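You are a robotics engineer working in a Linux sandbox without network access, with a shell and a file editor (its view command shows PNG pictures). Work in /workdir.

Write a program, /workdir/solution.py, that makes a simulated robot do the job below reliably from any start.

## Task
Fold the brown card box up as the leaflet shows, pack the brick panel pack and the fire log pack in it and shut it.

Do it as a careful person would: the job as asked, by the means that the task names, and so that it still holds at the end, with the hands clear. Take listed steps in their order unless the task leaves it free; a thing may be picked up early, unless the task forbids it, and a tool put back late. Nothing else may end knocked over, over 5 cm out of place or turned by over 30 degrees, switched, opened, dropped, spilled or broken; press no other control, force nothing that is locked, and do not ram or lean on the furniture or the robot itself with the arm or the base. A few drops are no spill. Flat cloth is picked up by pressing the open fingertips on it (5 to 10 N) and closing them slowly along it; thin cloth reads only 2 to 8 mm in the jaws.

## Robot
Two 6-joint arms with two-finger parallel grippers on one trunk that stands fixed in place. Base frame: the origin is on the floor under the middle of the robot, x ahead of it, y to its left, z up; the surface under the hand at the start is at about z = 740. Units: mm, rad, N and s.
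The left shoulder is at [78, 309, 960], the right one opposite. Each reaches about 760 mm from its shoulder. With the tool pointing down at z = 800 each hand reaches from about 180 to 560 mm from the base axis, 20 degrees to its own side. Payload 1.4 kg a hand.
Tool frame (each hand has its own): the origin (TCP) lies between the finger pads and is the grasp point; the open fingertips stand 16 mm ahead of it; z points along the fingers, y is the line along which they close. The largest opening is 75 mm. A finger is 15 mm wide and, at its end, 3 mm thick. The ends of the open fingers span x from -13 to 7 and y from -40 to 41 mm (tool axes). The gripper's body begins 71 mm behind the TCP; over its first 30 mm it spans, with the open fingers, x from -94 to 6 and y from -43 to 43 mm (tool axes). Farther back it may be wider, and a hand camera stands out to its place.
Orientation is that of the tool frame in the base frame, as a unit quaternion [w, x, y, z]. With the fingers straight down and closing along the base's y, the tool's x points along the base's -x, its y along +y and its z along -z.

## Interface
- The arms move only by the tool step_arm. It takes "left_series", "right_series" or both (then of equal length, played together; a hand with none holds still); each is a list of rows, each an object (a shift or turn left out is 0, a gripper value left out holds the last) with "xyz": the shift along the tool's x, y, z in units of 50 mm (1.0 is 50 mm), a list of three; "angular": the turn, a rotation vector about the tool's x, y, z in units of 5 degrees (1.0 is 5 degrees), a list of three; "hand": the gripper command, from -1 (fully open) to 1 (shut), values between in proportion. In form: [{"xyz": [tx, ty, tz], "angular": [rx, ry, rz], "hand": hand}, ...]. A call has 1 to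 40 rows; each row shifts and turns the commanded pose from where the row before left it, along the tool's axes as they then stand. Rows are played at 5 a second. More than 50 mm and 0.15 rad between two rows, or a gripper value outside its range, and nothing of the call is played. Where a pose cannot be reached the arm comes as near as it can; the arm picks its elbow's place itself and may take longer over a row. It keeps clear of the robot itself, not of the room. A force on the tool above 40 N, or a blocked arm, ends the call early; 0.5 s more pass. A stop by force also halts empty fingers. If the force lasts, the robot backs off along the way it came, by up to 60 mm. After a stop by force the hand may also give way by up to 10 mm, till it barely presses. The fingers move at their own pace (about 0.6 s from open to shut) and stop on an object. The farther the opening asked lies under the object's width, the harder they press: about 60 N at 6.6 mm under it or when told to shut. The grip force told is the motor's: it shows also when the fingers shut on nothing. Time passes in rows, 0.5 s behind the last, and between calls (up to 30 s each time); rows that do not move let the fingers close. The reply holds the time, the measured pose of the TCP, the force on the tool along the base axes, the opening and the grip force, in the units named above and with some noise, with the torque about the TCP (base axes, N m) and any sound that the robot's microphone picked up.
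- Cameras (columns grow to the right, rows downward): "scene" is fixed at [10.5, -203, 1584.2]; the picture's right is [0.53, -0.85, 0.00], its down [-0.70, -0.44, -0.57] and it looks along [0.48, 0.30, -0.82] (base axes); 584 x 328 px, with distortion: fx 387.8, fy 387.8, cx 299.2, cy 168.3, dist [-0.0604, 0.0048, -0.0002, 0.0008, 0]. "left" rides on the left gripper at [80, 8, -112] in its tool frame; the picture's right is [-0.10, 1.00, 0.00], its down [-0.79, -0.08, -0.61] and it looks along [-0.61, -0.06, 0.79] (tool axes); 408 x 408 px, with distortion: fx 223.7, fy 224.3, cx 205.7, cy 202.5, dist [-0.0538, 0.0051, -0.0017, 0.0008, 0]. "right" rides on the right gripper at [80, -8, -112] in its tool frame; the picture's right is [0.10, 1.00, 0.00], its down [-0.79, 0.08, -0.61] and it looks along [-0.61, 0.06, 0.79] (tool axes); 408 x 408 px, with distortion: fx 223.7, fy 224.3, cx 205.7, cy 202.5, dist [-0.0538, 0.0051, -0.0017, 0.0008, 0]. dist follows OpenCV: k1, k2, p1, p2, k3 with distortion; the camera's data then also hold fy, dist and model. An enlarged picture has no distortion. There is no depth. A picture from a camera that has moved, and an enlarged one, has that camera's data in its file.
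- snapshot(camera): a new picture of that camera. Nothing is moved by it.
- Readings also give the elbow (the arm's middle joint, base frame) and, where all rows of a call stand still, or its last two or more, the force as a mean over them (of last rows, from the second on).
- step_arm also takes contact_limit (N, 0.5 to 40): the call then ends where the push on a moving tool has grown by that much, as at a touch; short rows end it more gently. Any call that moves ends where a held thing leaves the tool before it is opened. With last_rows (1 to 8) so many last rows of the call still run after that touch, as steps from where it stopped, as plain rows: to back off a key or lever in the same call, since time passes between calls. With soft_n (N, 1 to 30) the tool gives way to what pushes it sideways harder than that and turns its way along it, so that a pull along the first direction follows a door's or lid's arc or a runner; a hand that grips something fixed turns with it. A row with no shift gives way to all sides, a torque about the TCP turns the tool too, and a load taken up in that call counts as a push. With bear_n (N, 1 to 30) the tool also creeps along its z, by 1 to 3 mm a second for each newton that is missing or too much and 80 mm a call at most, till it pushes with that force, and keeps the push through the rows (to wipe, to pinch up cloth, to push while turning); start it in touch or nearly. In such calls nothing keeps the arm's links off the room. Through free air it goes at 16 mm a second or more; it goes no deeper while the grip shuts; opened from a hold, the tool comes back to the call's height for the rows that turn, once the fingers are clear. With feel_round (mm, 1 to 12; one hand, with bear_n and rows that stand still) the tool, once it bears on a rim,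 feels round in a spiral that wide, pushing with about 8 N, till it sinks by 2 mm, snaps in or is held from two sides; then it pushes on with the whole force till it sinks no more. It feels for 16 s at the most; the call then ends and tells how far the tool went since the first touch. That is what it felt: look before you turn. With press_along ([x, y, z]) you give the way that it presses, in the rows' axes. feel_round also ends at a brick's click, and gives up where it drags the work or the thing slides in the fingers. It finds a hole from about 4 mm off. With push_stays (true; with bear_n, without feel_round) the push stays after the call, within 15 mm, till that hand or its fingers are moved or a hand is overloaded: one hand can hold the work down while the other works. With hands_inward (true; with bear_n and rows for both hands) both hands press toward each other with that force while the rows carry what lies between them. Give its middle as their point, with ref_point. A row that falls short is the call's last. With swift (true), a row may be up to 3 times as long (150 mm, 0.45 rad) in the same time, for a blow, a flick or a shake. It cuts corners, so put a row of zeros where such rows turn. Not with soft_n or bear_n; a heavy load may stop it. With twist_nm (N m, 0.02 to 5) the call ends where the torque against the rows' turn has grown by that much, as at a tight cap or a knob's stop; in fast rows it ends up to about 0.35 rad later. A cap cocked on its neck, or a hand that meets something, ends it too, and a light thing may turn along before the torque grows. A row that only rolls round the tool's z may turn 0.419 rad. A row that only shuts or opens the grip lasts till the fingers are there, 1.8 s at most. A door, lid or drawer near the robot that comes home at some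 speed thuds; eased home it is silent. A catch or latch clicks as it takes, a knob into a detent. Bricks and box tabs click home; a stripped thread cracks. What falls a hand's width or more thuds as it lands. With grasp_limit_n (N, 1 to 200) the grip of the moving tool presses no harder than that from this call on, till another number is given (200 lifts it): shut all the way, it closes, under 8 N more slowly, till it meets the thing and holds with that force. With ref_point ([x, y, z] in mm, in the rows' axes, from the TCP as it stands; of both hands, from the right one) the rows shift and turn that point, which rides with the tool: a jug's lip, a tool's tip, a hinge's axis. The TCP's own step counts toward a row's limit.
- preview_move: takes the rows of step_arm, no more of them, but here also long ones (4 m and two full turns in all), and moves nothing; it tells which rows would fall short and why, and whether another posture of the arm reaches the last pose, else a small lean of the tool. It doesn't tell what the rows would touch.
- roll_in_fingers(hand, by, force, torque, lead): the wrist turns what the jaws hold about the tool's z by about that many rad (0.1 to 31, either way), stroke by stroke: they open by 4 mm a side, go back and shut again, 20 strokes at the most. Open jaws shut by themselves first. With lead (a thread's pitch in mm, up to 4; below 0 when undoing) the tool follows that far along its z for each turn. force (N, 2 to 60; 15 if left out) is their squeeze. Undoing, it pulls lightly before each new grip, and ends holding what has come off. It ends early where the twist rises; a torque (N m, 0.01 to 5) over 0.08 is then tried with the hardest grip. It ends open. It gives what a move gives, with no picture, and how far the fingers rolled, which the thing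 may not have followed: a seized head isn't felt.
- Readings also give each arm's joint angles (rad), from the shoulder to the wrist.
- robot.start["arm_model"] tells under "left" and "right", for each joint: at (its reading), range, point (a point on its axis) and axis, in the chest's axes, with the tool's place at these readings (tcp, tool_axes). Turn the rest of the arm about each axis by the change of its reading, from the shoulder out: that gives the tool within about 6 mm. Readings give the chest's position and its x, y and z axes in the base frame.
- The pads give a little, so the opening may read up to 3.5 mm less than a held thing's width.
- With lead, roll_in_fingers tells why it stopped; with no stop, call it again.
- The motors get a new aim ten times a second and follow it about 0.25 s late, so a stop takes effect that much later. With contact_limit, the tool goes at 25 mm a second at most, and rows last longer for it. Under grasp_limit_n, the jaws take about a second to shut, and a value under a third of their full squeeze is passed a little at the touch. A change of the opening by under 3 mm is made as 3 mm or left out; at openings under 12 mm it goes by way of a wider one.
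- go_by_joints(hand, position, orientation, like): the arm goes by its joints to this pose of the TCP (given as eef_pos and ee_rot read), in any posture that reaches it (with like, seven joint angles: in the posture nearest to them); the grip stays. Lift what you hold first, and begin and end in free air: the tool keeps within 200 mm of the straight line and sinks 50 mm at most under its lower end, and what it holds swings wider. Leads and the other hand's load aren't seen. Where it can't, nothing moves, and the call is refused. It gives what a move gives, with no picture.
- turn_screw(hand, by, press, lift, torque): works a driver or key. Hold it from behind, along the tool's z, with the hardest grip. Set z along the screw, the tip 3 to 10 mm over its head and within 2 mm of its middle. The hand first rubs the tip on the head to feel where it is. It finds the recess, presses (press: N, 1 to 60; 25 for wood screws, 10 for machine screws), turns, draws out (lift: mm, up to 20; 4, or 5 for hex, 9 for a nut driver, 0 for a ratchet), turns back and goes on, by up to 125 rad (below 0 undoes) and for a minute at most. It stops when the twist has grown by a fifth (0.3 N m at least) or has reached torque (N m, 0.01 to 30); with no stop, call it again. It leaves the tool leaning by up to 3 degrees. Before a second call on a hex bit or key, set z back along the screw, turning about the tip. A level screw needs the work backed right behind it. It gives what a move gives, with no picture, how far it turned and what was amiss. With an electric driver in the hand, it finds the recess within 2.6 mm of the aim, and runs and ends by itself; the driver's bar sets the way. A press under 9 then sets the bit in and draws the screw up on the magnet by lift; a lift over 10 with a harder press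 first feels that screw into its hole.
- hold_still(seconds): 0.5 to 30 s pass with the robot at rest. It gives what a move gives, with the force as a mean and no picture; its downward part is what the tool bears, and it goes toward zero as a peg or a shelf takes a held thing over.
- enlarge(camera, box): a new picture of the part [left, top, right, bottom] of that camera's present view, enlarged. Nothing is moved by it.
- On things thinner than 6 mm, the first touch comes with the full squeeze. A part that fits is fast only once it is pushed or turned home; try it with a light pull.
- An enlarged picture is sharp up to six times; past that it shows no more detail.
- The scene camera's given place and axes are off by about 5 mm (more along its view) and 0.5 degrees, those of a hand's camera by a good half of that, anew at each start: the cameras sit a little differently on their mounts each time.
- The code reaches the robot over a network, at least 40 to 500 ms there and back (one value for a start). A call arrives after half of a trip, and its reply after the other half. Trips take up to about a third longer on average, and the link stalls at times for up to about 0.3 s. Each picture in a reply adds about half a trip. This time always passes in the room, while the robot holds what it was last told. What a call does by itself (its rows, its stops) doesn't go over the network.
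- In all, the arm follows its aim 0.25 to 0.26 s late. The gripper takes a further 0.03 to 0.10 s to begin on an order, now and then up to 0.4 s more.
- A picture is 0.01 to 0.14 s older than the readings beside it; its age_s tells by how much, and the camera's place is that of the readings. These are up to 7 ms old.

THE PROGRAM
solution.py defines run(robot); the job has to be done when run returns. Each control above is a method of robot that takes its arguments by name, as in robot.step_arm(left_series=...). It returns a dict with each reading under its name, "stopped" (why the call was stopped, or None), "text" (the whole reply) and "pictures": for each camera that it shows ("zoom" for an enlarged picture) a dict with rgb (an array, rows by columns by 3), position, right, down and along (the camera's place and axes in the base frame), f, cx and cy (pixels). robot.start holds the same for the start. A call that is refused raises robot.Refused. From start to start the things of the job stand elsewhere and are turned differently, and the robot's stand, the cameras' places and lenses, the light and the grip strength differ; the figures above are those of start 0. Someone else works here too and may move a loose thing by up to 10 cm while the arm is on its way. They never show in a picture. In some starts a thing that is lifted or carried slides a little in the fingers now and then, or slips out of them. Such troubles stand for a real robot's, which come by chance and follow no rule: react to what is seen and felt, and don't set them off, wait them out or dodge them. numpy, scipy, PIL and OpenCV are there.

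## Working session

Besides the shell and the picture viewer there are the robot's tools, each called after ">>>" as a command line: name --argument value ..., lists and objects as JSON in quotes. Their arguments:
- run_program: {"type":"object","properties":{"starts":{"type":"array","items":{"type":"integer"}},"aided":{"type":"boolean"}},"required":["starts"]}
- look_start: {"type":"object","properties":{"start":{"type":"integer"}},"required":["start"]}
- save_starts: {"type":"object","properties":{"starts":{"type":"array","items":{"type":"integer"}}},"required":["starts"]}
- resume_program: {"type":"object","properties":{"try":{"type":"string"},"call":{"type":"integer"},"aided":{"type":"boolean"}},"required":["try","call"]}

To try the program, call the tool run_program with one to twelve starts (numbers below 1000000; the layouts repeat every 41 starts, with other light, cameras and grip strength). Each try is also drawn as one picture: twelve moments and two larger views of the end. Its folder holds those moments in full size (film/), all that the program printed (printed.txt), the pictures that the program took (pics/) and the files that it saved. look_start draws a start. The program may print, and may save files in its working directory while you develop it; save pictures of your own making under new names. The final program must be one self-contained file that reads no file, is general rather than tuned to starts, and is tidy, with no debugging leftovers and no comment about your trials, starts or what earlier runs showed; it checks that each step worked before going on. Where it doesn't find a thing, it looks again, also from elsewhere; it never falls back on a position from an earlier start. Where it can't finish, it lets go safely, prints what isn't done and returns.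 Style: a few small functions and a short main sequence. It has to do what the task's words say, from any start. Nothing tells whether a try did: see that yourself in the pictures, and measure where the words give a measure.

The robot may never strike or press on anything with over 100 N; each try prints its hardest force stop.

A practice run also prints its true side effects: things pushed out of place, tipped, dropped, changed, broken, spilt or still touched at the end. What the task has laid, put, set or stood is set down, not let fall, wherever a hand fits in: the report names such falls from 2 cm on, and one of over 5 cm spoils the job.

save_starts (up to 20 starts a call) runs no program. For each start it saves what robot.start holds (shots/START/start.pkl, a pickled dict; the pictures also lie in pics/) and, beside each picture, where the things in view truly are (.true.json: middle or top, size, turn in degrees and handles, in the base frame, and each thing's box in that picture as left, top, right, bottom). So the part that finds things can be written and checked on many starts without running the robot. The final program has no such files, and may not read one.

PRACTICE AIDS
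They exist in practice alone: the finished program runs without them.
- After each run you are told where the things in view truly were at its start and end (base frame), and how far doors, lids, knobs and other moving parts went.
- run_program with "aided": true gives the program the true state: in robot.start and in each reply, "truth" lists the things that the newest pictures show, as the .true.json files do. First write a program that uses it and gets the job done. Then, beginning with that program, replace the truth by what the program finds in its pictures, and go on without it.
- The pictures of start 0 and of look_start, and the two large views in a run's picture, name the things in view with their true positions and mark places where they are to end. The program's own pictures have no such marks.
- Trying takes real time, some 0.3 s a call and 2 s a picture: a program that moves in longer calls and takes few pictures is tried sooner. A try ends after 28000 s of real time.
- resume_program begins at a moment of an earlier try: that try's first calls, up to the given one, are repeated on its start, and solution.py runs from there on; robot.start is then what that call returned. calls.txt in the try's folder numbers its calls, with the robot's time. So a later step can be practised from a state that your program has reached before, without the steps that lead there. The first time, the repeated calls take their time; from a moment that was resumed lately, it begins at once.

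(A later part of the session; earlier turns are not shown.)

```bash
cd /workdir && cat src/00_head.py src/05_model.py src/08_hand.py src/10_arm.py
```

```text
"""Fold the card box as the leaflet shows, pack the two packs and shut the lid. Units: mm, N, s; angles in degrees
unless they are joint angles or rotation vectors (rad)."""
import re

import cv2
import numpy as np
from scipy.optimize import least_squares
from scipy.spatial.transform import Rotation as Rot

TABLE = 740.0
UP = np.array([0.0, 0.0, 1.0])
DOWN = np.diag([-1.0, 1.0, -1.0])       # the tool pointing straight down, its camera toward the robot
TIP = np.array([0.0, 0.0, 16.0])        # the end of the shut fingers in the tool frame


class Failed(Exception):
    """A step did not work and could not be made good."""


def vec(*values):
    return np.array(values, float)


def unit(v):
    return v / (np.linalg.norm(v, axis=-1, keepdims=True) + 1e-12)


def rmat(v):
    return cv2.Rodrigues(np.asarray(v, float))[0]


def rvec(R):
    return Rot.from_matrix(R).as_rotvec()


def rx(angle):
    return rmat([np.radians(angle), 0, 0])


def ry(angle):
    return rmat([0, np.radians(angle), 0])


def rz(angle):
    return rmat([0, 0, np.radians(angle)])


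def cosd(angle):
    return np.cos(np.radians(angle))


def sind(angle):
    return np.sin(np.radians(angle))


THICK = 2.8


def mirrored(half):
    return half + [(u, -v) for u, v in half[::-1]]


def box_panels():
    """name: (parent, a point of the crease, its axis, outline); u runs from the front wall to the lid, v to the left."""
    panels = {
        'floor': (None, (0, 0), (0, 0), mirrored([(-64, 76.5), (64, 76.5)])),
        'front': ('floor', (-64, 0), (0, 1), mirrored([(-115, 77), (-64, 77)])),
        'top': ('front', (-115, 0), (0, 1), mirrored([(-122, 73.5), (-115, 73.5)])),
        'inner': ('top', (-122, 0), (0, 1), mirrored([(-170, 24), (-173, 26.5), (-173, 57.5), (-170, 60),
                                                       (-170, 70.5), (-122, 73.5)])),
        'back': ('floor', (64, 0), (0, -1), mirrored([(64, 76.3), (115, 76.3)])),
        'lid': ('back', (115, 0), (0, -1), mirrored([(115, 72.3), (233, 72.3)])),
        'tuck': ('lid', (233, 0), (0, -1), mirrored([(233, 66.5), (275.5, 55)]))}
    ear = [(61, 79.5), (119.4, 79.5), (119.4, 114.8), (100, 125.2), (61, 125.2)]
    wing = [(121.3, 72), (226, 72), (210, 114.3), (168, 114.3), (153, 106.2), (139.7, 97.8), (130.5, 89.8), (124.4, 81.3)]
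    for s, name in ((1, 'left'), (-1, 'right')):
        panels[name + ' side'] = ('floor', (0, 76.5 * s), (s, 0), [(u, v * s) for u, v in
                                                                    [(-61, 76.5), (61, 76.5), (61, 127.3), (-61, 127.3)]])
        panels[name + ' front ear'] = (name + ' side', (-61, 0), (0, 1), [(-u, v * s) for u, v in ear])
        panels[name + ' back ear'] = (name + ' side', (61, 0), (0, -1), [(u, v * s) for u, v in ear])
        panels[name + ' wing'] = ('lid', (0, 72 * s), (s, 0), [(u, v * s) for u, v in wing])
    return panels


PANELS = box_panels()
SLOTS = [[(-59, 23.5 * s), (-54.5, 23.5 * s), (-54.5, 60 * s), (-59, 60 * s)] for s in (1, -1)]


def panel_frames(angles):
    """name: (R, t) that takes the panel from the flat blank to its place in the box frame."""
    frames = {'floor': (np.eye(3), np.zeros(3))}
    for name, (parent, point, axis, _) in PANELS.items():
        if parent:
            (R, t), point = frames[parent], vec(*point, THICK / 2)
            turn = rmat(vec(*axis, 0) * np.radians(angles.get(name, 0)))
            frames[name] = (R @ turn, t + R @ (point - turn @ point))
    return frames


def crease(name, angles, along=0):
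    """A point of the panel's crease, and the way in which the panel points when flat and when folded square."""
    parent, point, axis, _ = PANELS[name]
    R, t = panel_frames(angles)[parent]
    return R @ (vec(*point, THICK / 2) + along * np.abs(vec(*axis, 0))) + t, R @ np.cross(UP, vec(*axis, 0)), R @ UP


def project(pic, P, pose=None):
    pos, R = pose if pose is not None else cam_pose(pic)
    d = (P - pos) @ R
    z = np.maximum(d[..., 2], 1e-3)
    x, y = d[..., 0] / z, d[..., 1] / z
    if 'dist' in pic:
        k1, k2, p1, p2 = pic['dist'][:4]
        r2 = np.minimum(x * x + y * y, 4.0)
        g = 1 + k1 * r2 + k2 * r2 * r2
        x, y = x * g + 2 * p1 * x * y + p2 * (r2 + 2 * x * x), y * g + p1 * (r2 + 2 * y * y) + 2 * p2 * x * y
    return np.stack([pic['f'] * x + pic['cx'], pic.get('fy', pic['f']) * y + pic['cy']], -1)


def cam_pose(pic):
    return np.array(pic['position']), Rot.from_matrix(np.array([pic['right'], pic['down'], pic['along']]).T).as_matrix()


def block(xs, ys, zs):
    return np.array([(x, y, z) for x in xs for y in ys for z in zs], float)


def hand_solids(opening):
    """The hand as convex pieces, in tool axes from the tip."""
    sections = [(0, -5, 3), (-26, -29, 6), (-48, -50, 15), (-65, -93, 23.5), (-82, -93, 23.5)]   # z, least x, thickness
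    solids = [np.vstack([block((x, 6.5), (s * opening / 2, s * (opening / 2 + t)), (z,)) for z, x, t in pair])
              for s in (1, -1) for pair in zip(sections, sections[1:])]
    return solids + [block((-90, 7), (-44, 44), (-78, -102)), block((-93, -15), (-29, 29), (-102, -160))]




def tool(lean_x=0, lean_y=0, roll=0):
    """Tool axes: rolled from DOWN, then with the wrist leaning by so much toward x and y."""
    return rmat(np.radians(vec(-lean_y, lean_x, 0))) @ rz(roll) @ DOWN


def foremost(R, way, y=(-3, 3)):
    """The corner of the fingers' end that lies foremost along the way, from the tip."""
    corners = block((-5, 6.5), y, (0,)) @ R.T
    return corners[np.argmax(corners @ way)]
# ---------------------------------------------------------------- arms

JOINTS = [0, 1, 3, 4, 5, 6]
STIFFNESS = vec(80, 80, 80, 10, 10, 10) * 1000          # N mm / rad
SLACK = np.radians([0.16, 0.03, 0, 0.08, 0.12, 0.12])   # half the play between a motor and its link
DEAD_BAND = np.radians([0.5, 1.3, 0.9, 0.75, 0.8, 0.6])  # first guess of how far friction keeps a joint from its aim


class Arm:
    """One arm: its kinematics, its calibration, and rows that make up for the friction in its joints."""

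    def __init__(self, cell, side, start):
        self.cell, self.side, self.sign = cell, side, 1 if side == 'left' else -1
        model, chest = start['arm_model'][side], np.array(start['chest position'])
        self.rest = np.array(model['at'])[JOINTS]
        self.limits = np.array(model['range'])[JOINTS]
        self.points = np.array(model['point'])[JOINTS] + chest
        self.axes = unit(np.array(model['axis'])[JOINTS])
        self.rest_R = Rot.from_matrix(np.array(model['tool_axes']).T).as_matrix()
        self.rest_tip = np.array(model['tcp']) + chest + self.rest_R @ TIP
        position, R = cam_pose(start['pictures'][side])
        self.mount = (self.rest_R.T @ (position - self.rest_tip), self.rest_R.T @ R)
        self.offset = np.zeros(6)                       # true joint angles less the readings
        self.base = (np.zeros(3), np.eye(3))            # how the arm's foot is truly shifted and tilted
        self.lag = np.array([-DEAD_BAND, DEAD_BAND])    # aim less reading after a move backward, forward
        self.goal = self.rest.copy()                    # where the joints are meant to be (as read)
        self.aim = self.rest.copy()                     # where they are told to be
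        self.way = np.zeros(6)                          # the way in which each joint last went
        self.turned = self.rest.copy()                  # where it began to go that way
        self.load = np.zeros(6)                         # how far its aim lies beyond its goal, to push
        self.grip = 75.0

    def fk(self, q):
        """Tip, tool axes, and a point and the axis of each joint."""
        R, t, points, axes = np.eye(3), np.zeros(3), [], []
        for point, axis, turn in zip(self.points, self.axes, q - self.rest):
            points.append(R @ point + t)
            axes.append(R @ axis)
            Ri = rmat(axis * turn)
            t, R = t + R @ (point - Ri @ point), R @ Ri
        return R @ self.rest_tip + t, R @ self.rest_R, np.array(points), np.array(axes)

    def truly(self, q):
        """What fk gives, for the arm as it truly stands at these readings."""
        sag = vec(0, 0.007 * np.sin(q[1]), 0, 0.013 * np.sin(q[1:4].sum()) * np.sin(q[4]), 0, 0)
        tip, R, points, axes = self.fk(q + self.offset + sag)
        foot, (shift, tilt) = self.points[0], self.base
        return foot + shift + tilt @ (tip - foot), tilt @ R, foot + shift + (points - foot) @ tilt.T, axes @ tilt.T

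    def ik(self, p, R, q, margin=0.06):
        """Joint readings near q that truly put the tip at (p, R), and by how many mm they miss it."""
        low, high = self.limits[:, 0] + margin, self.limits[:, 1] - margin
        low[2] = 0.42
        for _ in range(40):
            tip, axes_now, points, axes = self.truly(q)
            error = np.r_[p - tip, 150 * cv2.Rodrigues(R @ axes_now.T)[0].ravel()]
            if np.linalg.norm(error) < 0.05:
                break
            J = np.vstack([np.cross(axes, tip - points).T, 150 * axes.T])
            step = np.linalg.solve(J.T @ J + 30 * np.eye(6), J.T @ error)
            before, q = q, np.clip(q + step * min(1, 0.5 / np.abs(step).max()), low, high)
            if np.abs(q - before).max() < 1e-4:
                break
        return q, np.linalg.norm(error)

    def motors(self):
        return np.array(self.cell.last[self.side + '_joint angles'])[JOINTS]

    def joints(self):
        return np.clip(self.turned, self.motors() - SLACK, self.motors() + SLACK)

    def pose(self):
        return self.truly(self.joints())[:2]

    def meant(self):
        return self.truly(self.goal)[:2]

    def camera(self, q):
        tip, R = self.truly(q)[:2]
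        return tip + R @ self.mount[0], R @ self.mount[1]

    def line(self, poses, pace):
        """Joint goals along straight lines through the poses, pace mm apart."""
        (p0, R0), q, goals = self.meant(), self.goal, []
        for p, R in poses:
            R = R0 if R is None else R
            turn = rvec(R0.T @ R)
            n = int(max(1, np.ceil(np.linalg.norm(p - p0) / pace), np.ceil(np.linalg.norm(turn) / min(0.1, pace / 150))))
            for s in np.arange(1, n + 1) / n:
                q, miss = self.ik(p0 + (p - p0) * s, R0 @ rmat(turn * s), q)
                if miss > 3:
                    raise Failed(f'the {self.side} arm cannot reach {np.round(p)}')
                goals.append(q)
            p0, R0 = p, R
        return goals

    def sweep(self, q, pace=35):
        """Joint goals on the straight way in joint space to q, easing out."""
        poses = [self.fk(self.goal + (q - self.goal) * s)[:2] for s in np.linspace(0, 1, 9)]
        length = max(max(np.linalg.norm(b[0] - a[0]) / pace, np.linalg.norm(rvec(a[1].T @ b[1])) / 0.1)
                     for a, b in zip(poses, poses[1:])) * 8
        shares = np.arange(1, int(length) + 2) / (int(length) + 1)
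        shares = np.r_[shares[:-1], 1 - shares[0] / 3, 1]
        return [self.goal + (q - self.goal) * s for s in shares]

    def command(self, aim, grip):
        """The rows of step_arm that take the commanded pose to these joint angles."""
        start, (p0, R0), (p1, R1) = self.aim, self.fk(self.aim)[:2], self.fk(aim)[:2]
        count, rows = 1 + int(max(np.linalg.norm(p1 - p0) / 46, np.linalg.norm(rvec(R0.T @ R1)) / 0.14)), []
        for share in np.arange(1, count + 1) / count:
            p1, R1 = self.fk(start + (aim - start) * share)[:2]
            rows.append({'xyz': list(R0.T @ (p1 - R1 @ TIP - p0 + R0 @ TIP) / 50), 'angular': list(np.degrees(rvec(R0.T @ R1)) / 5)})
            p0, R0 = p1, R1
        self.aim = aim
        if grip is not None:
            rows[0]['hand'] = 1 - grip / 37.5
        return rows

    def rows(self, goals, push=None):
        """Rows that take the joints through the goals, led by the friction's lag, pushing with the force `push`."""
        rows = []
        for q in goals:
            tip, _, points, axes = self.truly(q)
            load = np.zeros(6) if push is None else np.cross(axes, tip - points) @ push / STIFFNESS
            step, strain = q - self.goal, load - self.load
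            way = np.where(np.abs(step) > 4e-4, np.sign(step), np.where(np.abs(strain) > 2e-3, np.sign(strain), self.way))
            self.turned, self.way, self.load = np.where(way != self.way, self.goal, self.turned), way, load
            lead = load + self.lag.mean(0) + way * (self.lag[1] - self.lag[0]) / 2
            rows.append([np.clip(q + lead, self.limits[:, 0] + 0.02, self.limits[:, 1] - 0.02), None])
            self.goal = q
        return rows

    def run(self, goals, push=None, grip=None, rest=1):
        self.cell.play({self: self.with_grip(self.rows(goals, push), grip)}, rest)

    def clasp(self, force):
        """Shut the fingers with that force; tells the opening."""
        self.cell.play({self: self.with_grip([], 0)}, rest=7, grasp_limit_n=force)
        return self.cell.last[self.side + '_gripper_width']

    def with_grip(self, rows, grip=None):
        if grip is not None:
            rows = rows or [[self.aim, None]]
            rows[0][1] = self.grip = float(np.clip(grip, 0, 75))
        return rows

    def learn(self):
        """After a move through free air: note how far each joint lags its aim."""
        lag = self.aim - self.joints()
        for j in np.flatnonzero(self.way):
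            k = int(self.way[j] > 0)
            guess = self.way[j] * DEAD_BAND[j]
            self.lag[k, j] += 0.7 * (np.clip(lag[j], guess - 0.02, guess + 0.02) - self.lag[k, j])

    def settle(self, tolerance=1.2, tries=4):
        """In free air: nudge the joints till the tip is where it is meant to be."""
        goal = self.goal
        for _ in range(tries):
            self.learn()
            if np.linalg.norm(self.pose()[0] - self.meant()[0]) < tolerance:
                break
            now = self.joints()
            self.goal = np.where(np.abs(goal - now) > 0.0015, now, goal)
            self.run([goal], rest=2)

    def move(self, *poses, pace=12, push=None, grip=None, settle=False):
        self.run(self.line(poses, pace), push, grip)
        if settle:
            self.settle()

    def travel(self, p, R, grip=None, settle=True):
        q, miss = self.ik(p, R, self.goal)
        if miss > 3:
            raise Failed(f'the {self.side} arm cannot reach {np.round(p)}')
        self.run(self.sweep(q), grip=grip, rest=2)
        if settle:
            self.settle()

    def reaches(self, poses):
        q = self.rest
        for p, R in poses:
            q, miss = self.ik(p, R, q, margin=0.16)
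            if miss > 0.5:
                return False
        return True

    def follow(self, steps, pace=12, rest=1):
        """Go through (position, axes, force[, opening]) of the box frame in one call."""
        cell, rows = self.cell, []
        for p, R, push, *grip in steps:
            goals = self.line([(cell.at(*p), None if R is None else cell.turn @ R)], pace)
            rows += self.with_grip(self.rows(goals, cell.turn @ push), *grip)
        self.cell.play({self: rows}, rest)

    def insist(self, way, force, most):
        """Push harder along the way till the tip is where it is meant to be; tells how far short it stays."""
        (tip, _, points, axes), way = self.truly(self.goal), self.cell.turn @ way
        give = np.sum((np.cross(axes, tip - points) @ way) ** 2 / STIFFNESS)
        while (short := (tip - self.pose()[0]) @ way) > 1.5 and force < most:
            force = min(most, force + max(0.5, short / give))
            self.run([self.goal], push=way * force, rest=2)
        return short
```

```bash
cd /workdir && cat src/20_cell.py src/30_calib.py src/50_fold.py
```

```text
class Cell:
    """The robot with both arms, its last readings, and the place of the box."""

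    def __init__(self, robot):
        self.robot, self.last = robot, robot.start
        self.left, self.right = Arm(self, 'left', robot.start), Arm(self, 'right', robot.start)
        self.arms = (self.left, self.right)
        self.angles = dict.fromkeys(PANELS, 0.0)

    def play(self, series, rest=1, **options):
        """Play each arm's [aim, opening] together. Card that slides out between the fingers is no reason to stop."""
        count = max(map(len, series.values())) + rest
        series = {arm: rows + [[rows[-1][0], None]] * (count - len(rows)) for arm, rows in series.items()}
        done = 0
        while done < count:
            calls, ends = {arm.side + '_series': [] for arm in series}, []
            while done + len(ends) < count and max(ends, default=0) < 36:
                parts = [arm.command(*rows[done + len(ends)]) for arm, rows in series.items()]
                for rows, part in zip(calls.values(), parts):
                    rows += part + [{'xyz': [0, 0, 0]}] * (max(map(len, parts)) - len(part))
                ends.append(len(rows))
            self.last = self.robot.step_arm(**calls, **options)
            stop = self.last['stopped'] or ('out of reach' if 'out of reach' in self.last['text'] else '')
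            if stop:
                for arm in series:
                    arm.aim = arm.motors()
                if 'left the tool' not in stop:
                    for arm in series:
                        arm.goal = arm.aim
                    raise Failed('a move was stopped: ' + stop)
                ends = [end for end in ends if end < int(re.search(r'row (\d+)', stop).group(1))]
            done += len(ends)

    def snapshot(self, camera):
        return self.robot.snapshot(camera=camera)['pictures'][camera]

    def at(self, *p):
        return self.origin + self.turn @ vec(*p)

    def local(self, p):
        return (p - self.origin) @ self.turn

    @property
    def heading(self):
        return np.degrees(np.arctan2(self.turn[1, 0], self.turn[0, 0]))


# ---------------------------------------------------------------- calibration on the flat blank

def flat_outline(step=4):
    """Points on the outline of the flat blank, their outward normals, and whether they face open table."""
    sheet = np.zeros((2400, 4000), np.uint8)
    outlines = [panel[3] for panel in PANELS.values()]
    for outline, value in [(o, 1) for o in outlines] + [(o, 0) for o in SLOTS]:
        cv2.fillPoly(sheet, [np.round((np.array(outline) + [190, 150]) * 8).astype(np.int32)], value)

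    def card(p):
        return sheet[int((p[1] + 150) * 8), int((p[0] + 190) * 8)]

    points, normals, clear = [], [], []
    for outline in outlines + SLOTS:
        for a, b in zip(np.array(outline, float), np.roll(outline, -1, 0)):
            count, normal = int(np.linalg.norm(b - a) / step), unit(vec(b[1] - a[1], a[0] - b[0]))
            for p in a + np.outer((np.arange(count) + 0.5) / max(count, 1), b - a):
                if card(p - normal) != card(p + normal):
                    out = normal if card(p - normal) else -normal
                    points.append([*p, THICK])
                    normals.append([*out, 0])
                    clear.append(not card(p + 6 * out))
    return np.array(points), np.array(normals), np.array(clear)


FLAT = flat_outline()


def brownness(rgb):
    rgb = rgb.astype(np.float32)
    return (rgb[..., 0] - rgb[..., 2]) / (rgb.sum(-1) + 30)


def own_hand_mask(pic, arm):
    mask = np.zeros(pic['rgb'].shape[:2], np.uint8)
    for solid in hand_solids(arm.grip):
        solid = np.c_[solid[:, :2], np.maximum(solid[:, 2], -125)]
        cv2.fillConvexPoly(mask, cv2.convexHull(project(pic, solid, arm.mount).clip(-999, 999).astype(np.int32)), 1)
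    return cv2.dilate(mask, np.ones((15, 15)))


def sample(image, xy, interpolation=cv2.INTER_LINEAR):
    xy = xy.astype(np.float32)
    return cv2.remap(image, xy[..., 0], xy[..., 1], interpolation, borderMode=cv2.BORDER_REPLICATE)


def fit_flat(pic, pose, hidden, radii=(30, 22, 14, 8, 5, 3, 2, 2)):
    """The camera's pose in the frame of the flat blank, its square-root information, and the share of edges found."""
    points, normals, clear = FLAT
    rgb = pic['rgb'].astype(np.float32)
    coarse = cv2.GaussianBlur(brownness(rgb), (0, 0), 0.7)
    fine = cv2.GaussianBlur(rgb[..., 0] - rgb[..., 2], (0, 0), 0.6) / 400

    def moved(x):
        return pose[0] + x[:3], rmat(x[3:]) @ pose[1]

    x = np.zeros(6)
    for radius in radii:
        uv = project(pic, points, moved(x))
        along = project(pic, points + np.cross(normals, UP), moved(x)) - uv
        out = unit(np.c_[along[:, 1], -along[:, 0]])
        out *= np.sign(((project(pic, points + normals, moved(x)) - uv) * out).sum(1))[:, None]
        seen = (uv > 3).all(1) & (uv < np.array(fine.shape[::-1]) - 4).all(1) & (clear | (radius < 6))
        seen &= ((points - moved(x)[0]) @ moved(x)[1][:, 2] > 20) & (sample(hidden, uv[None], cv2.INTER_NEAREST)[0] == 0)
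        steps = np.arange(-radius - 1, radius + 1.1, 0.25)
        grid = uv[:, None] + steps[None, :, None] * out[:, None]
        profile = sample(coarse if radius > 2 else fine, grid)
        drop = (profile[:, :-8] - profile[:, 8:]) * (sample(hidden, grid, cv2.INTER_NEAREST)[:, 4:-4] == 0)
        best = np.argmax(drop * (1 - 0.4 * np.abs(steps[4:-4]) / radius), 1)
        use = seen & (drop[np.arange(len(best)), best] > 0.03)
        if use.sum() < 25:
            return None
        target = uv + steps[4:-4][best, None] * out

        def misfit(x):
            return np.r_[((project(pic, points[use], moved(x)) - target[use]) * out[use]).sum(1), x[:3] / 20, x[3:] / 0.08]

        result = least_squares(misfit, x, loss='cauchy', f_scale=max(0.4, radius / 5), x_scale=[1, 1, 1, .005, .005, .005])
        x = result.x
    return moved(x), np.sum(np.abs(misfit(x)[:-6]) < 0.8), seen.sum()


def solve_calibration(cell, looks):
    """Joint offsets, camera mounts and arm feet that best explain the looks (arm, joints, camera in the box frame)."""
    mounts = [arm.mount for arm in cell.arms]
    origin, turn = cell.origin, cell.turn
    spread = np.r_[(0.3, 0.3, 0.002) if getattr(cell, 'trust', 0) else (30, 30, 0.1),
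                   np.tile([.015, .02, .03, .035, .035, .03, 2, 2, 2, .005, .005, .005, 6, 6, 6, .01, .01], 2)]

    def misfit(x):
        y = x * spread
        cell.origin, cell.turn = origin + [y[0], y[1], 0], rmat(UP * y[2]) @ turn
        for arm, mount, z in zip(cell.arms, mounts, y[3:].reshape(2, -1)):
            arm.offset, arm.mount, arm.base = z[:6], (mount[0] + z[6:9], rmat(z[9:12]) @ mount[1]), (z[12:15], rmat([*z[15:], 0]))
        errors = [x]
        for arm, q, (position, R) in looks:
            p, axes = arm.camera(q)
            lever = -arm.mount[0] @ arm.mount[1]
            errors += [(p + axes @ lever - cell.at(*position + R @ lever)) / 0.6, rvec(axes @ (cell.turn @ R).T) / 0.004]
        return np.concatenate(errors)

    result = least_squares(misfit, np.zeros(len(spread)))
    return misfit(result.x)[len(spread):].reshape(-1, 6)


def park(arm):
    s = 1 if arm.side == 'left' else -1
    arm.travel(vec(290, 330 * s, 990), ry(-15) @ DOWN, settle=False)


def calibrate(cell):
    looks = []
    for arm, other, s in ((cell.left, cell.right, 1), (cell.right, cell.left, -1)):
        park(other)
        heading = np.degrees(np.arctan2(*(cell.origin - arm.points[0])[1::-1]))
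        for u, v, z, *attitude in [(0, 0, 130, -20, 0, 0), (60, 40, 70, -12, 33, 40), (-40, 60, 60, -10, -28, -40),
                                   (60, -40, 60, -10, 0, -70), (-30, -40, 60, -45, 0, 0), (0, 40, 50, 0, 10, 70)]:
            p, R = cell.at(u, v, z), rz(heading) @ tool(*attitude)
            if arm.ik(p, R, arm.goal)[1] > 1:
                continue
            arm.travel(p, R, grip=0)
            cell.last = cell.robot.hold_still(seconds=0.6)
            pic = cell.snapshot(arm.side)
            position, axes = arm.camera(arm.joints())
            fit = fit_flat(pic, (cell.local(position), cell.turn.T @ axes), own_hand_mask(pic, arm))
            if fit and fit[1] > max(60, 0.6 * fit[2]):
                looks.append((arm, arm.joints(), fit[0]))
    res = solve_calibration(cell, looks)
    cell.looks = looks
    log('calib rms', res.std(0), [(np.degrees(a.offset), a.mount[0], a.base[0]) for a in cell.arms], cell.origin, np.degrees(rvec(cell.turn)))
    park(cell.right)




# ---------------------------------------------------------------- folding

def within_reach(arm, R, *points):
    """These tool axes, leaning toward the arm's foot as far as it takes to reach all the points (box frame)."""
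    cell = arm.cell
    back = unit((cell.local(arm.points[0]) - points[0]) * [1, 1, 0])
    for lean in range(0, 45, 3):
        leaning = rmat(np.cross(UP, back) * np.radians(lean)) @ R
        if arm.reaches([(cell.at(*p), cell.turn @ leaning) for p in points]):
            return leaning
    raise Failed(f'the {arm.side} arm cannot reach the box at {np.round(points[0])}')


def go(arm, p, R, height, grip=0):
    """Up to that height, over, and down to the point p of the box frame."""
    cell = arm.cell
    rise(arm, height)
    arm.travel(cell.at(*p[:2], height), cell.turn @ R, grip=grip, settle=False)
    arm.move((cell.at(*p), None), pace=20, settle=True)


def rise(arm, height):
    p = arm.meant()[0]
    if p[2] < TABLE + height - 1:
        arm.move((p + UP * min(10, TABLE + height - p[2]), None), (vec(*p[:2], TABLE + height), None), pace=20)


def hold(arm, u, v, R, height=75, force=20):
    """Press the shut fingers on the card."""
    R = within_reach(arm, R, vec(u, v, 0), vec(u, v, height))
    p = vec(u, v, THICK - foremost(R, -UP)[2])
    go(arm, p + 7 * UP, R, height)
    arm.follow([(p, None, -UP * f) for f in (1, force / 2, force)], pace=4)


def lift(arm, hinge, out, length, R, height=75, top=70, squeeze=7, force=3.5):
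    """Raise a flap that lies flat: the pad of one open finger presses on its edge and swings it up."""
    cell = arm.cell
    y = 20 * np.sign(R[:, 1] @ out)
    hinge = vec(*hinge[:2], 0) - foremost(R, -UP, (y,)) + UP * 3 * abs(R[2, 1])
    go(arm, hinge + out * (length + 5) + 5 * UP, R, height, grip=40)
    arm.follow([(hinge + out * (length + 5), None, -UP * down) for down in (1, 5)], pace=3, rest=2)
    hinge[2] = cell.local(arm.pose()[0])[2]
    for inward, down in ((4, 1.5), (2, 6), (squeeze, 6)):
        arm.follow([(hinge + out * length, None, -out * inward - UP * down)], pace=2, rest=2)
    seat = cell.local(arm.pose()[0]) - hinge - out * length
    steps = []
    for a in range(10, top + 1, 10):
        along, across = out * cosd(a) + UP * sind(a), UP * cosd(a) - out * sind(a)
        steps.append((hinge + along * length, None, across * min(a / 4, force) - along * squeeze))
    arm.follow(steps, pace=50, rest=0)
    end = cell.local(arm.pose()[0]) - hinge
    log('   seat', seat, 'end r %.1f a %.0f' % (np.hypot(end @ out, end[2]), np.degrees(np.arctan2(end[2], end @ out))))
    return (cell.local(arm.meant()[0]) - hinge - end) @ along < 10 and end @ out > 0


def swing(arm, hinge, flat, square, radius, first, last, R, force, most):
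    """Push a flap round its crease with the shut fingers, from the first angle to the last."""
    steps = []
    for a in np.linspace(first, last, int(abs(last - first) / 8) + 2):
        across = square * cosd(a) - flat * sind(a)
        p = hinge + radius * (flat * cosd(a) + square * sind(a)) - across * (THICK / 2 + foremost(R, across) @ across)
        steps.append((p, R, across * force * min(1, abs(a - first) / 50)))
    arm.follow(steps)
    if most:
        return arm.insist(across, force, most)


def drag(cell, origin, heading, grips, height=85, force=9):
    """Slide the box to that place with both hands' fingers pressed on it.
    grips: arm: (u, v, the tool's lean and roll in the room at the start, and at the end)."""
    for arm, (u, v, begin, _) in grips.items():
        hold(arm, u, v, cell.turn.T @ tool(*begin), height, force)
    start, first = cell.origin, cell.heading
    count = int(max(np.linalg.norm(origin - start) / 10, abs(heading - first) / 4)) + 2
    series = {arm: [] for arm in grips}
    for share in np.arange(1, count + 1) / count:
        cell.origin, cell.turn = start + (origin - start) * share, rz(first + (heading - first) * share)
        for arm, (u, v, begin, end) in grips.items():
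            R = tool(*vec(*begin) + share * (vec(*end) - begin))
            p = cell.at(u, v, THICK - foremost(R, -UP)[2])
            series[arm] += arm.rows(arm.line([(p, R)], 50), force * (0.55 * unit(p - arm.meant()[0]) - UP))
    cell.play(series, rest=2)
    cell.play({arm: arm.rows(arm.line([(arm.pose()[0] + UP * z, None) for z in (4, 12, height)], 20)) for arm in grips})


def shift(arm, origin, heading, roll=0):
    """Take the box by the arm's own side wall and slide it to that place."""
    cell, p, R = arm.cell, vec(0, 76.5 * arm.sign, 30), tool(0, 0, roll)
    go(arm, p + vec(0, 7 * arm.sign, 0), R, 90, grip=60)
    arm.follow([(p, R, 0 * UP, 14)])
    width = arm.clasp(25)
    start, first, poses = cell.origin, cell.heading, []
    for share in np.linspace(0, 1, 13)[1:]:
        cell.origin, cell.turn = start + (origin - start) * share, rz(first + (heading - first) * share)
        poses.append((cell.at(*p), cell.turn @ R))
    arm.move(*poses, settle=True)
    arm.run([arm.goal], grip=50, rest=3)
    rise(arm, 90)
    return width
```

```bash
cd /workdir && cat dev/harness.py dev/fake.py mk.sh dry.sh lg.sh off.sh dev/sheet.py
```

```text
import pickle, os, sys, time, copy
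np.set_printoptions(suppress=True, precision=1, linewidth=220)
LOG=open('log.txt','w') if '/runs/' in os.getcwd() else sys.stdout
def log(*a): print(*a,file=LOG,flush=True)
SH={'left side':'LS','right side':'RS','left front ear':'LF','right front ear':'RF','left back ear':'LB','right back ear':'RB','front wall':'FW','wall top':'WT','inner wall':'IW','back wall':'BW','lid':'LID','left lid wing':'LW','right lid wing':'RW','lid flap':'TF'}
def tru(r):
    o=[];b=''
    for t in r.get('truth',[]):
        n=t['name']
        if n=='brown card box': b=f"box({t['centre'][0]:.0f},{t['centre'][1]:.0f},{t['centre'][2]:.0f};{t['yaw']+90:.0f}" +(f" tilt{t['tilt']})" if t['tilt'] else ')')
        elif 'now' in t and abs(t['now'])>0.6: n=n[15:]; o.append(f"{SH.get(n,n)}={t['now']:.0f}")
    return b+' '+' '.join(sorted(o))
class Spy:
    def __init__(s,robot): s._r=robot; s.start=robot.start; s.Refused=robot.Refused; s.n=0; s.cell=None; s.pics=[]; s.truth=robot.start.get('truth'); s.verbose=True
    def __getattr__(s,name):
        def f(**kw):
            r=getattr(s._r,name)(**kw); s.n+=1; c=s.cell
            if r.get('truth'): s.truth=r['truth']
            ex=' | '.join(l for l in r['text'].split('\n') if not l.startswith(('left_','right_','chest','time','left joints','right joints','taken')))
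            if name in('snapshot','enlarge'):
                pic=list(r['pictures'].values())[0]; cam=kw['camera']
                arms={a.side:dict(q=a.joints(),pose=a.pose(),cam=a.camera(a.joints()),grip=a.grip) for a in c.arms} if c else None
                s.pics.append((cam,pic,arms,r.get('truth'),(getattr(c,'origin',None),getattr(c,'turn',None),dict(getattr(c,'angles',{})))))
                if s.verbose: log(f'  #{s.n} pic{len(s.pics)}',cam,tru(r))
            elif 'time' in r and c is not None:
                old=c.last; c.last=r; o=f"#{s.n} {r['time']:.0f}s"
                for a in c.arms:
                    if a.side+'_series' in kw or name!='step_arm':
                        p,R=a.pose(); pm,Rm=a.meant(); T=getattr(c,'turn',np.eye(3)); loc=c.local(p) if hasattr(c,'origin') else p
                        o+=f" {a.side[0].upper()}{loc} e{(p-pm)@T}"+(f" w{r[a.side+'_gripper_width']}" if 1<a.grip<74 or r[a.side+'_gripper_width']>1 and a.grip<1 else '')
                        if s.verbose==2: o+=f" F{np.array(r[a.side+'_force'])@T} lag{np.degrees(a.aim-a.joints())}"
                if s.verbose or (ex or r["stopped"]) and "left the tool" not in ex: log(o,tru(r),ex)
            return r
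        return f
    def save(s): pickle.dump(s.pics,open('out.pkl','wb'))
def freeze(c):
    d={k:v for k,v in c.__dict__.items() if k not in('robot','left','right','arms','last','looks')}
    return d,[{k:v for k,v in a.__dict__.items() if k!='cell'} for a in c.arms]
def checkpoint(c,name):
    if not isinstance(c.robot,Spy): return
    pickle.dump((c.robot.n,freeze(c),{k:v for k,v in c.last.items() if k!='pictures'}),open(f'ck_{name}.pkl','wb')); log(f'== checkpoint {name} call {c.robot.n}')
def thaw(robot,path):
    n,(d,arms),last=pickle.load(open(path,'rb')); c=Cell.__new__(Cell); c.__dict__.update(d); c.robot=robot; c.last=last
    c.arms=[]
    for a in arms: A=Arm.__new__(Arm); A.__dict__.update(a); A.cell=c; c.arms.append(A)
    c.left,c.right=c.arms=tuple(c.arms)
    if robot is not None: robot.n=n
    return c
def truth_frame(c):
    for t in c.robot.truth:
        if t['name']=='brown card box': c.origin=vec(*t['centre'][:2],TABLE); c.turn=rz(t['yaw']+90)
def run(robot):
    spy=Spy(robot); c=thaw(spy,CK) if CK else Cell(spy); spy.cell=c
    try: experiment(c)
    except Exception:
        import traceback; log(traceback.format_exc()[-900:])
    finally: spy.save()
LONG={'left side':'left side','right side':'right side','front wall':'front','wall top':'top','inner wall':'inner','back wall':'back','lid':'lid','lid flap':'tuck','left lid wing':'left wing','right lid wing':'right wing'}
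def sync(c,pose=True,**expect):
    """dev: take pose and angles from the truth"""
    if 'Fake' in type(c.robot._r).__name__:
        c.angles.update({k.replace('_',' '):v for k,v in expect.items()}); return
    if pose: truth_frame(c)
    for t in c.robot.truth:
        n=t['name'][15:]
        if 'now' in t and t['name'].startswith('brown card box'): c.angles[LONG.get(n,n)]=t['now']
def note(c,s): log('  >',s,f"#{c.robot.n}",tru({'truth':c.robot.truth}))
_rows=Arm.rows
def rows_(self,goals,push=None):
    self.__dict__.setdefault('_t',[]).extend(goals); return _rows(self,goals,push)
Arm.rows=rows_; Arm.trace=property(lambda s:s.__dict__.setdefault('_t',[])); Arm.learn=lambda s:None
class Fake:
    class Refused(Exception): pass
    def __init__(s,start,cell=None):
        s.start=start; s.r={k:v for k,v in (cell.last if cell else start).items() if k!='pictures'}; s.r['text']=''; s.r['stopped']=None
        s.arms={k:Arm(None,k,start) for k in('left','right')}
        s.aim={k:(getattr(cell,k).aim.copy() if cell else a.rest.copy()) for k,a in s.arms.items()}
        for a in s.arms.values(): a.truly=a.fk
    def step_arm(s,**kw):
        r=dict(s.r); c=s.spy.cell; s.g={k:r[k+'_gripper_width'] for k in s.arms}
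        for A in c.arms:
            if not hasattr(A,'now'): A.now=A.goal
        n=max(len(kw.get(k+'_series') or []) for k in s.arms)
        G={A.side:A.trace[:] for A in c.arms}
        for i in range(max(map(len,G.values()))):
            for A in c.arms:
                if i<len(G[A.side]): A.now=G[A.side][i]
                s.g[A.side]=A.grip
            clearance(s)
        for A in c.arms: A.trace.clear()
        for k,a in s.arms.items():
            rows=kw.get(k+'_series') or []
            assert len(rows)<=40
            q=np.array(r[k+'_joint angles'])
            for row in rows:
                p,R=a.fk(s.aim[k])[:2]; p=p-R@TIP; d=np.array(row.get('xyz',[0,0,0]))*50; w=np.radians(np.array(row.get('angular',[0,0,0]))*5)
                assert np.linalg.norm(d)<=50 and np.linalg.norm(w)<=0.15,(d,w)
                p,R=p+R@d,R@rmat(w); s.aim[k],m=a.ik(p+R@TIP,R,s.aim[k],0)
                if m>1: log('FAKE miss',k,m)
                q[JOINTS]=getattr(c,k).goal
                if 'hand' in row: r[k+'_gripper_width']=round((1-row['hand'])*37.5,1)
            r[k+'_joint angles']=list(q)
        r['time']+=0.5+0.2*max(len(kw.get(k+'_series') or []) for k in s.arms); s.r=r
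        return r
    def hold_still(s,**kw): return s.r
    def snapshot(s,camera): return dict(s.r,pictures={camera:s.start['pictures'][camera]})
    def enlarge(s,camera,box): return dict(s.r,pictures={'zoom':s.start['pictures'][camera]})
from scipy.spatial import cKDTree
def cloud(opening):
    rng=np.random.default_rng(0); P=[]
    for S in hand_solids(opening)+[block((60,108),(-30,30),(-112,-160)),block((-20,80),(-8,8),(-140,-160))]:
        for i in range(len(S)):
            for j in range(i): P.append(np.linspace(S[i],S[j],int(np.linalg.norm(S[i]-S[j])/7)+2))
    return np.vstack(P)
_cl={}
def body(a,q,g):
    g=int(round(g/5)*5)
    if g not in _cl: _cl[g]=cloud(g)
    p,R,pts,_=a.truly(q); H=_cl[g]@R.T+p
    links=np.vstack([np.linspace(pts[i],pts[i+1],12) for i in (1,2,3)]+[np.linspace(pts[4],p+R@vec(-44,0,-150),5)])
    return H,_cl[g],links
def guard(H,L,s):
    own=np.vstack([L[:12],np.linspace(vec(60,300*s,830),vec(60,300*s,960),6)])
    return min(np.hypot(np.maximum(H[:,0]-148,0),np.maximum(H[:,2]-828,0)).min()-32,cKDTree(own).query(H)[0].min()-90)
def boxcloud(c):
    P=[];N=[]
    for n,(R,t) in panel_frames(c.angles).items():
        o=np.array(PANELS[n][3],float); E=np.vstack([np.linspace(a,b,int(np.linalg.norm(a-b)/4)+2) for a,b in zip(o,np.roll(o,-1,0))]); E=np.vstack([E,(E+E.mean(0))/2])
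        P.append((np.c_[E,np.full(len(E),1.4)]@R.T+t)@c.turn.T+c.origin); N+=[n]*len(E)
    return np.vstack(P),N
WORST={}; ROD=vec(*eval(os.environ.get('ROD','555,-309')))
REC=[]
def clearance(f):
    c=f.spy.cell
    if not hasattr(c,'origin'): return
    B={a.side:body(a,a.now,f.g[a.side]) for a in c.arms}; REC.append((B,boxcloud(c)[0]))
    (H1,_,L1),(H2,_,L2)=B.values(); t1,t2=cKDTree(H1),cKDTree(H2)
    d={'hands':min(t1.query(H2)[0].min(),t1.query(L2)[0].min()-36,t2.query(L1)[0].min()-36,cKDTree(L1).query(L2)[0].min()-72)}
    P,N=boxcloud(c); T=cKDTree(P)
    for k,(H,loc,L) in B.items():
        hi=loc[:,2]<-55; dd,ii=T.query(H[hi]); j=dd.argmin(); d[f'{k}{"cam" if loc[hi][j,0]>20 else ""}-{N[ii[j]]}']=dd[j]
        d[k+'-table']=H[hi,2].min()-TABLE
        d[k+'-guard']=guard(H,L,1 if k=='left' else -1)+10
        rod=np.linspace(vec(*ROD,745),vec(*ROD,926),20); t=cKDTree(rod); d[k+'-rod']=min(t.query(H)[0].min()-8,t.query(L)[0].min()-44)
    for a in c.arms: d[a.side+'-J6']=np.degrees(np.minimum(a.now-a.limits[:,0],a.limits[:,1]-a.now)).min()+5
    d['box-rod']=np.abs(P[:,:2]-ROD).max(1).min()-28
    for k,v in d.items(): WORST[k]=min(WORST.get(k,999),v)
def best_hold(c,other,since,us,vs,lx=range(-30,31,10),ly=range(-40,41,10),rolls=range(-90,91,30),top=4):
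    w='left' if other.side=='right' else 'right'; rec=REC[since:]
    tH=cKDTree(np.vstack([b[w][0][::3] for b,_ in rec])); tL=cKDTree(np.vstack([b[w][2] for b,_ in rec])); tB=cKDTree(np.vstack([p for _,p in rec[::5]])); out=[]
    nominal=rz(90*round(c.heading/90)).T
    for u in us:
      for v in vs:
        for a in [(x,y,r) for x in lx for y in ly for r in rolls]:
            R=c.turn@nominal@tool(*a); p=c.at(u,v,3); H=_cl[0][::5]@R.T+p; hi=_cl[0][::5,2]<-25
            d=(tH.query(H,distance_upper_bound=70)[0].min(),tB.query(H[hi],distance_upper_bound=40)[0].min())
            out.append((min(d[0],60,2*d[1])-0.15*np.hypot(*a[:2])-0.02*abs(a[2]),u,v,a,d))
    out.sort(key=lambda o:-o[0]); n=0
    for sc,u,v,a,d in out:
        R=c.turn@nominal@tool(*a); p=c.at(u,v,3)
        if not other.reaches([(p,R),(p+UP*90,R)]): continue
        q=other.ik(p,R,other.rest)[0]; H,_,L=body(other,q,0)
        dl=min(tL.query(H)[0].min()-36,tH.query(L)[0].min()-36,tL.query(L)[0].min()-72); foot=guard(H,L,other.sign)
        if dl<20 or foot<8: continue
        log('   HOLD',other.side,u,v,a,np.round(d),round(dl),round(foot)); n+=1
        if n>=top: break
_note=note
def note(c,s):
    log('  >',s,{k:int(v) for k,v in WORST.items() if v<(30 if k=='hands' else 12)}); WORST.clear()
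_Spy=Spy
class Spy(_Spy):
    def __init__(s,r): super().__init__(r); r.spy=s
import json,glob,re
_n=int(re.search(r'start(\d+)',CK).group(1)) if CK else int(os.environ.get('S',0))
_st=pickle.load(open(f'/workdir/shots/{_n}/start.pkl','rb'))
_t=json.load(open(glob.glob(f'/workdir/shots/{_n}/pics/*scene*.true.json')[0])); _st['truth']=_t if isinstance(_t,list) else _t['things']
os.chdir('/tmp'); run(Fake(_st,thaw(None,CK) if CK else None))
#!/bin/bash
# mk.sh experiment.py [run-prefix checkpoint-name]
cd /workdir
CK=None
if [ -n "$2" ]; then D=$(ls -d /workdir/runs/$2* | tail -1); CK="'$D/ck_$3.pkl'"; echo "$(basename $D) $(grep "checkpoint $3 " $D/log.txt)"; fi
{ cat src/*.py; echo "CK=$CK"; cat dev/harness.py; cat $1; } > solution.py
python3 -m py_compile solution.py
#!/bin/bash
cd /workdir; cat solution.py dev/fake.py > /tmp/dry_$$.py; python3 /tmp/dry_$$.py | sed -E 's/\[ +/[/g; s/ +/ /g; s/ \]/]/g'; rm /tmp/dry_$$.py
#!/bin/bash
cat $(ls -d /workdir/runs/$1* | tail -1)/log.txt | sed -E 's/\[ +/[/g; s/ +/ /g; s/ \]/]/g'
#!/bin/bash
# run a script offline with the library
cd /workdir; { cat src/*.py; echo "CK=None"; cat dev/harness.py dev/plot.py; cat "$@"; } > /tmp/off_$$.py; python3 /tmp/off_$$.py; rm /tmp/off_$$.py
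import sys,pickle,cv2,numpy as np,glob
run=sorted(glob.glob('/workdir/runs/%s*'%(sys.argv[1] if sys.argv[1]!='-' else '')))[-1]
out=pickle.load(open(run+'/out.pkl','rb')); idx=[int(i) for i in sys.argv[2].split(',')] if len(sys.argv)>2 and sys.argv[2]!='all' else range(1,len(out)+1)
cols=int(sys.argv[3]) if len(sys.argv)>3 else 4; H=int(sys.argv[4]) if len(sys.argv)>4 else 340
ims=[]
for i in idx:
    im=out[i-1][1]['rgb'][:,:,::-1]; im=cv2.resize(im,(im.shape[1]*H//im.shape[0],H),interpolation=cv2.INTER_AREA); im=(255*(im/255.)**0.8).astype(np.uint8)
    cv2.putText(im,str(i),(5,20),0,0.7,(0,0,255),2); ims.append(im)
rows=[np.hstack(ims[i:i+cols]) for i in range(0,len(ims),cols)]; w=max(r.shape[1] for r in rows)
cv2.imwrite('/workdir/pics/a.png',np.vstack([np.pad(r,((0,0),(0,w-r.shape[1]),(0,0))) for r in rows]))
```

```bash
cd /workdir && ls runs/042_start0 runs/042_start0/film && ./lg.sh 042 && ls start0/pics
```

```text
runs/042_start0:
calls.txt
ck_front.pkl
ck_stays.pkl
film
film.png
log.txt
out.pkl
printed.txt
solution.py

runs/042_start0/film:
00_563s.png
01_563s.png
02_563s.png
03_593s.png
04_593s.png
05_593s.png
06_593s.png
07_593s.png
08_593s.png
09_607s.png
10_607s.png
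11_607s.png
 > ready [379.0, -60.0, 742.0] 245.5 [88.3, 81.7, 75.5, 88.6, 89.5] 22.8 [-45.1 22.1]
 > clamp F10.7 [380.0, -56.0, 743.0] 260.0 [89.1, 74.8, 96.1, 88.3, 89.5] 13.6 [-49.5 25.5]
 > down 14 20 F17.5 13.1 [381.0, -56.0, 742.0] 270.1 [89.7, 79.4, 101.0, 88.7, 89.6] 9.1 [-54.2 13.9]
 > down 22 20 F17.4 19.7 [381.0, -56.0, 742.0] 270.0 [89.6, 79.9, 100.5, 88.7, 89.6] 9.1 [-55.1 12.8]
#269 582s R[-60.2 -0.2 11.] e[-1.9 -0.3 -11.] w9.1 box(381,-56,742;89) FW=90 IW=100 LB=83 LF=90 LS=89 RB=85 RS=89 WT=80 heard: click, click
 > down 28 20 F18.6 25.0 [381.0, -56.0, 742.0] 270.1 [89.7, 80.2, 100.2, 88.7, 89.6] 9.1 [-55.7 11.]
 > eased [381.0, -56.0, 742.0] 270.0 [89.6, 80.2, 100.2, 88.7, 89.6] 9.1 [-54.9 13.9]
 > 19 [381.0, -56.0, 742.0] 268.6 [89.5, 79.4, 99.7, 88.7, 89.6] 19.2 [-50.3 14.7]
 > open [381.0, -56.0, 742.0] 268.6 [89.5, 79.4, 99.7, 88.7, 89.6] 40.2 [-39.2 16.4]
== checkpoint stays call 272
 > press 2 [-60.1 0.2 52.9] [381.0, -56.0, 742.0] 268.6 [89.5, 79.4, 99.7, 88.7, 89.6] 0.0 [-60.1 52.9]
 > press 12 [-60.8 -0. 51.3] [381.0, -56.0, 742.0] 268.6 [89.5, 79.4, 99.7, 88.7, 89.6] 0.0 [-60.8 51.3]
 > press 24 [-61. 0.2 50.8] [381.0, -56.0, 742.0] 268.6 [89.5, 79.4, 99.7, 88.7, 89.6] 0.0 [-61. 50.8]
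 > press 30 [-62.6 3.4 45.8] [381.0, -56.0, 742.0] 268.7 [89.6, 79.4, 99.7, 88.7, 89.6] 0.0 [-62.6 45.8]
 > off [381.0, -56.0, 742.0] 268.5 [89.5, 79.4, 99.6, 88.7, 89.6] 0.0 [-58.3 67.7]
== checkpoint front call 287
000_left.json
000_left.png
000_right.json
000_right.png
000_scene.json
000_scene.png
```

View /workdir/start0/pics/000_scene.png

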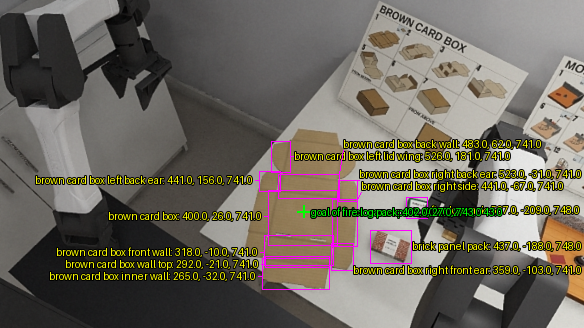

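View /workdir/runs/042_start0/film.png

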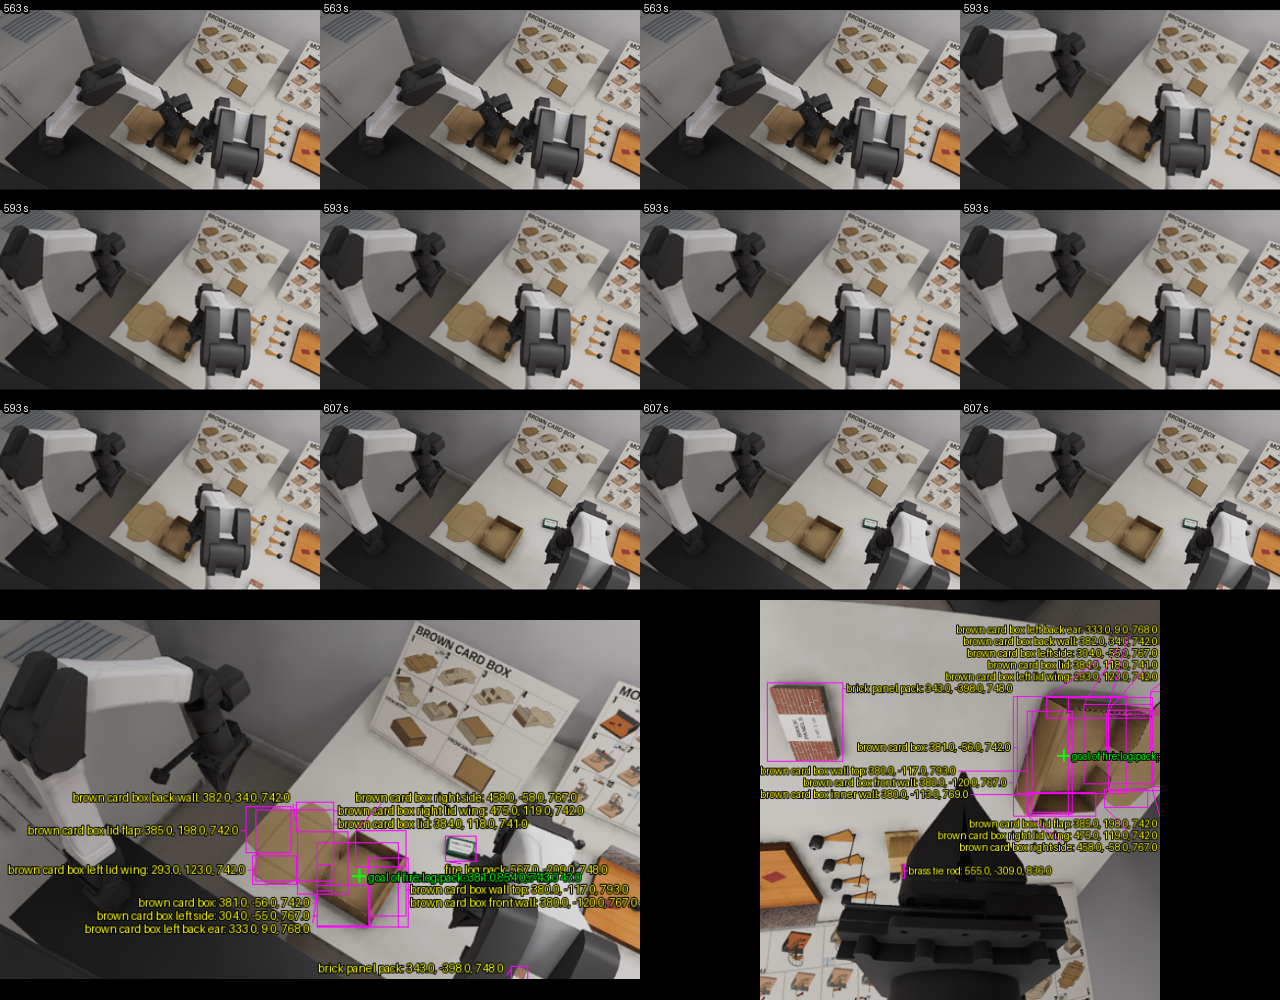

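```bash
cd /workdir && cat dev/h2.py && cat dev/plot.py && cat runs/042_start0/calls.txt | tail -5
```

```text
def experiment(c):
    L,R=c.arms; sync(c); c.angles.update({'front':90,'top':75,'inner':105,'left side':88,'right side':88,'left front ear':90,'right front ear':90})
    P=boxcloud(c)[0]; tB=cKDTree(P); out=[]
    for vr,kr in ((0,0),(-45,0),(45,0),(45,-10),(-45,-10)):
        q=R.ik(c.at(-60.5,vr,22),c.turn@B(0,kr,0),R.goal)[0]; H,_,Lk=body(R,q,10); tH=cKDTree(H); tL=cKDTree(Lk); best=[]
        for v in (-65,-40,40,65):
          for lx in range(-50,51,10):
            for ly in range(0,71,10):
              for r in range(-90,91,30):
                if np.hypot(lx,ly)>66: continue
                A=c.turn@B(lx,ly,r); p=c.at(-58,v,56); Hl=_cl[10][::4]@A.T+p
                d=tH.query(Hl,distance_upper_bound=60)[0].min()
                if d<24: continue
                hi=_cl[10][::4,2]<-20
                if Hl[hi,2].min()<TABLE+60: continue
                best.append((np.hypot(lx,ly)-0.5*min(d,40),v,lx,ly,r,d))
        best.sort(); n=0
        for sc,v,lx,ly,r,d in best:
            A=c.turn@B(lx,ly,r); p=c.at(-58,v,56)
            if not L.reaches([(p,A),(p+UP*40,A)]): continue
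            ql=L.ik(p,A,L.rest)[0]; Hl,_,Ll=body(L,ql,0); dl=min(tL.query(Hl)[0].min()-36,tH.query(Ll)[0].min()-36,tL.query(Ll)[0].min()-72)
            if dl<22: continue
            log(vr,kr,':',v,(lx,ly,r),round(d),round(dl)); n+=1
            if n>=3: break
def scatter(sets,cols=6,w=280,h=200):
    ims=[]
    for name,x,y in sets:
        im=np.full((h,w,3),255,np.uint8); x=np.array(x);y=np.array(y)
        x0,x1,y0,y1=x.min(),x.max()+1e-9,y.min(),y.max()+1e-9
        X=lambda v:int(8+(v-x0)/(x1-x0)*(w-16)); Y=lambda v:int(h-8-(v-y0)/(y1-y0)*(h-40))
        cv2.line(im,(0,Y(0)),(w,Y(0)),(200,200,200)); cv2.line(im,(X(0),0),(X(0),h),(200,200,200))
        for a,c in zip(x,y): cv2.circle(im,(X(a),Y(c)),1,(200,0,0),-1)
        cv2.putText(im,f'{name} x[{x0:.2g},{x1:.2g}] y[{y0:.2g},{y1:.2g}]',(2,14),0,0.4,(0,0,0)); cv2.rectangle(im,(0,0),(w,h),(0,0,0)); ims.append(im)
    while len(ims)%cols: ims.append(ims[0]*0)
    cv2.imwrite('/workdir/pics/a.png',np.vstack([np.hstack(ims[i:i+cols]) for i in range(0,len(ims),cols)]))
283 600.7 s step_arm
284 602.3 s step_arm
285 603.6 s step_arm
286 604.8 s step_arm
287 607.1 s step_arm
```

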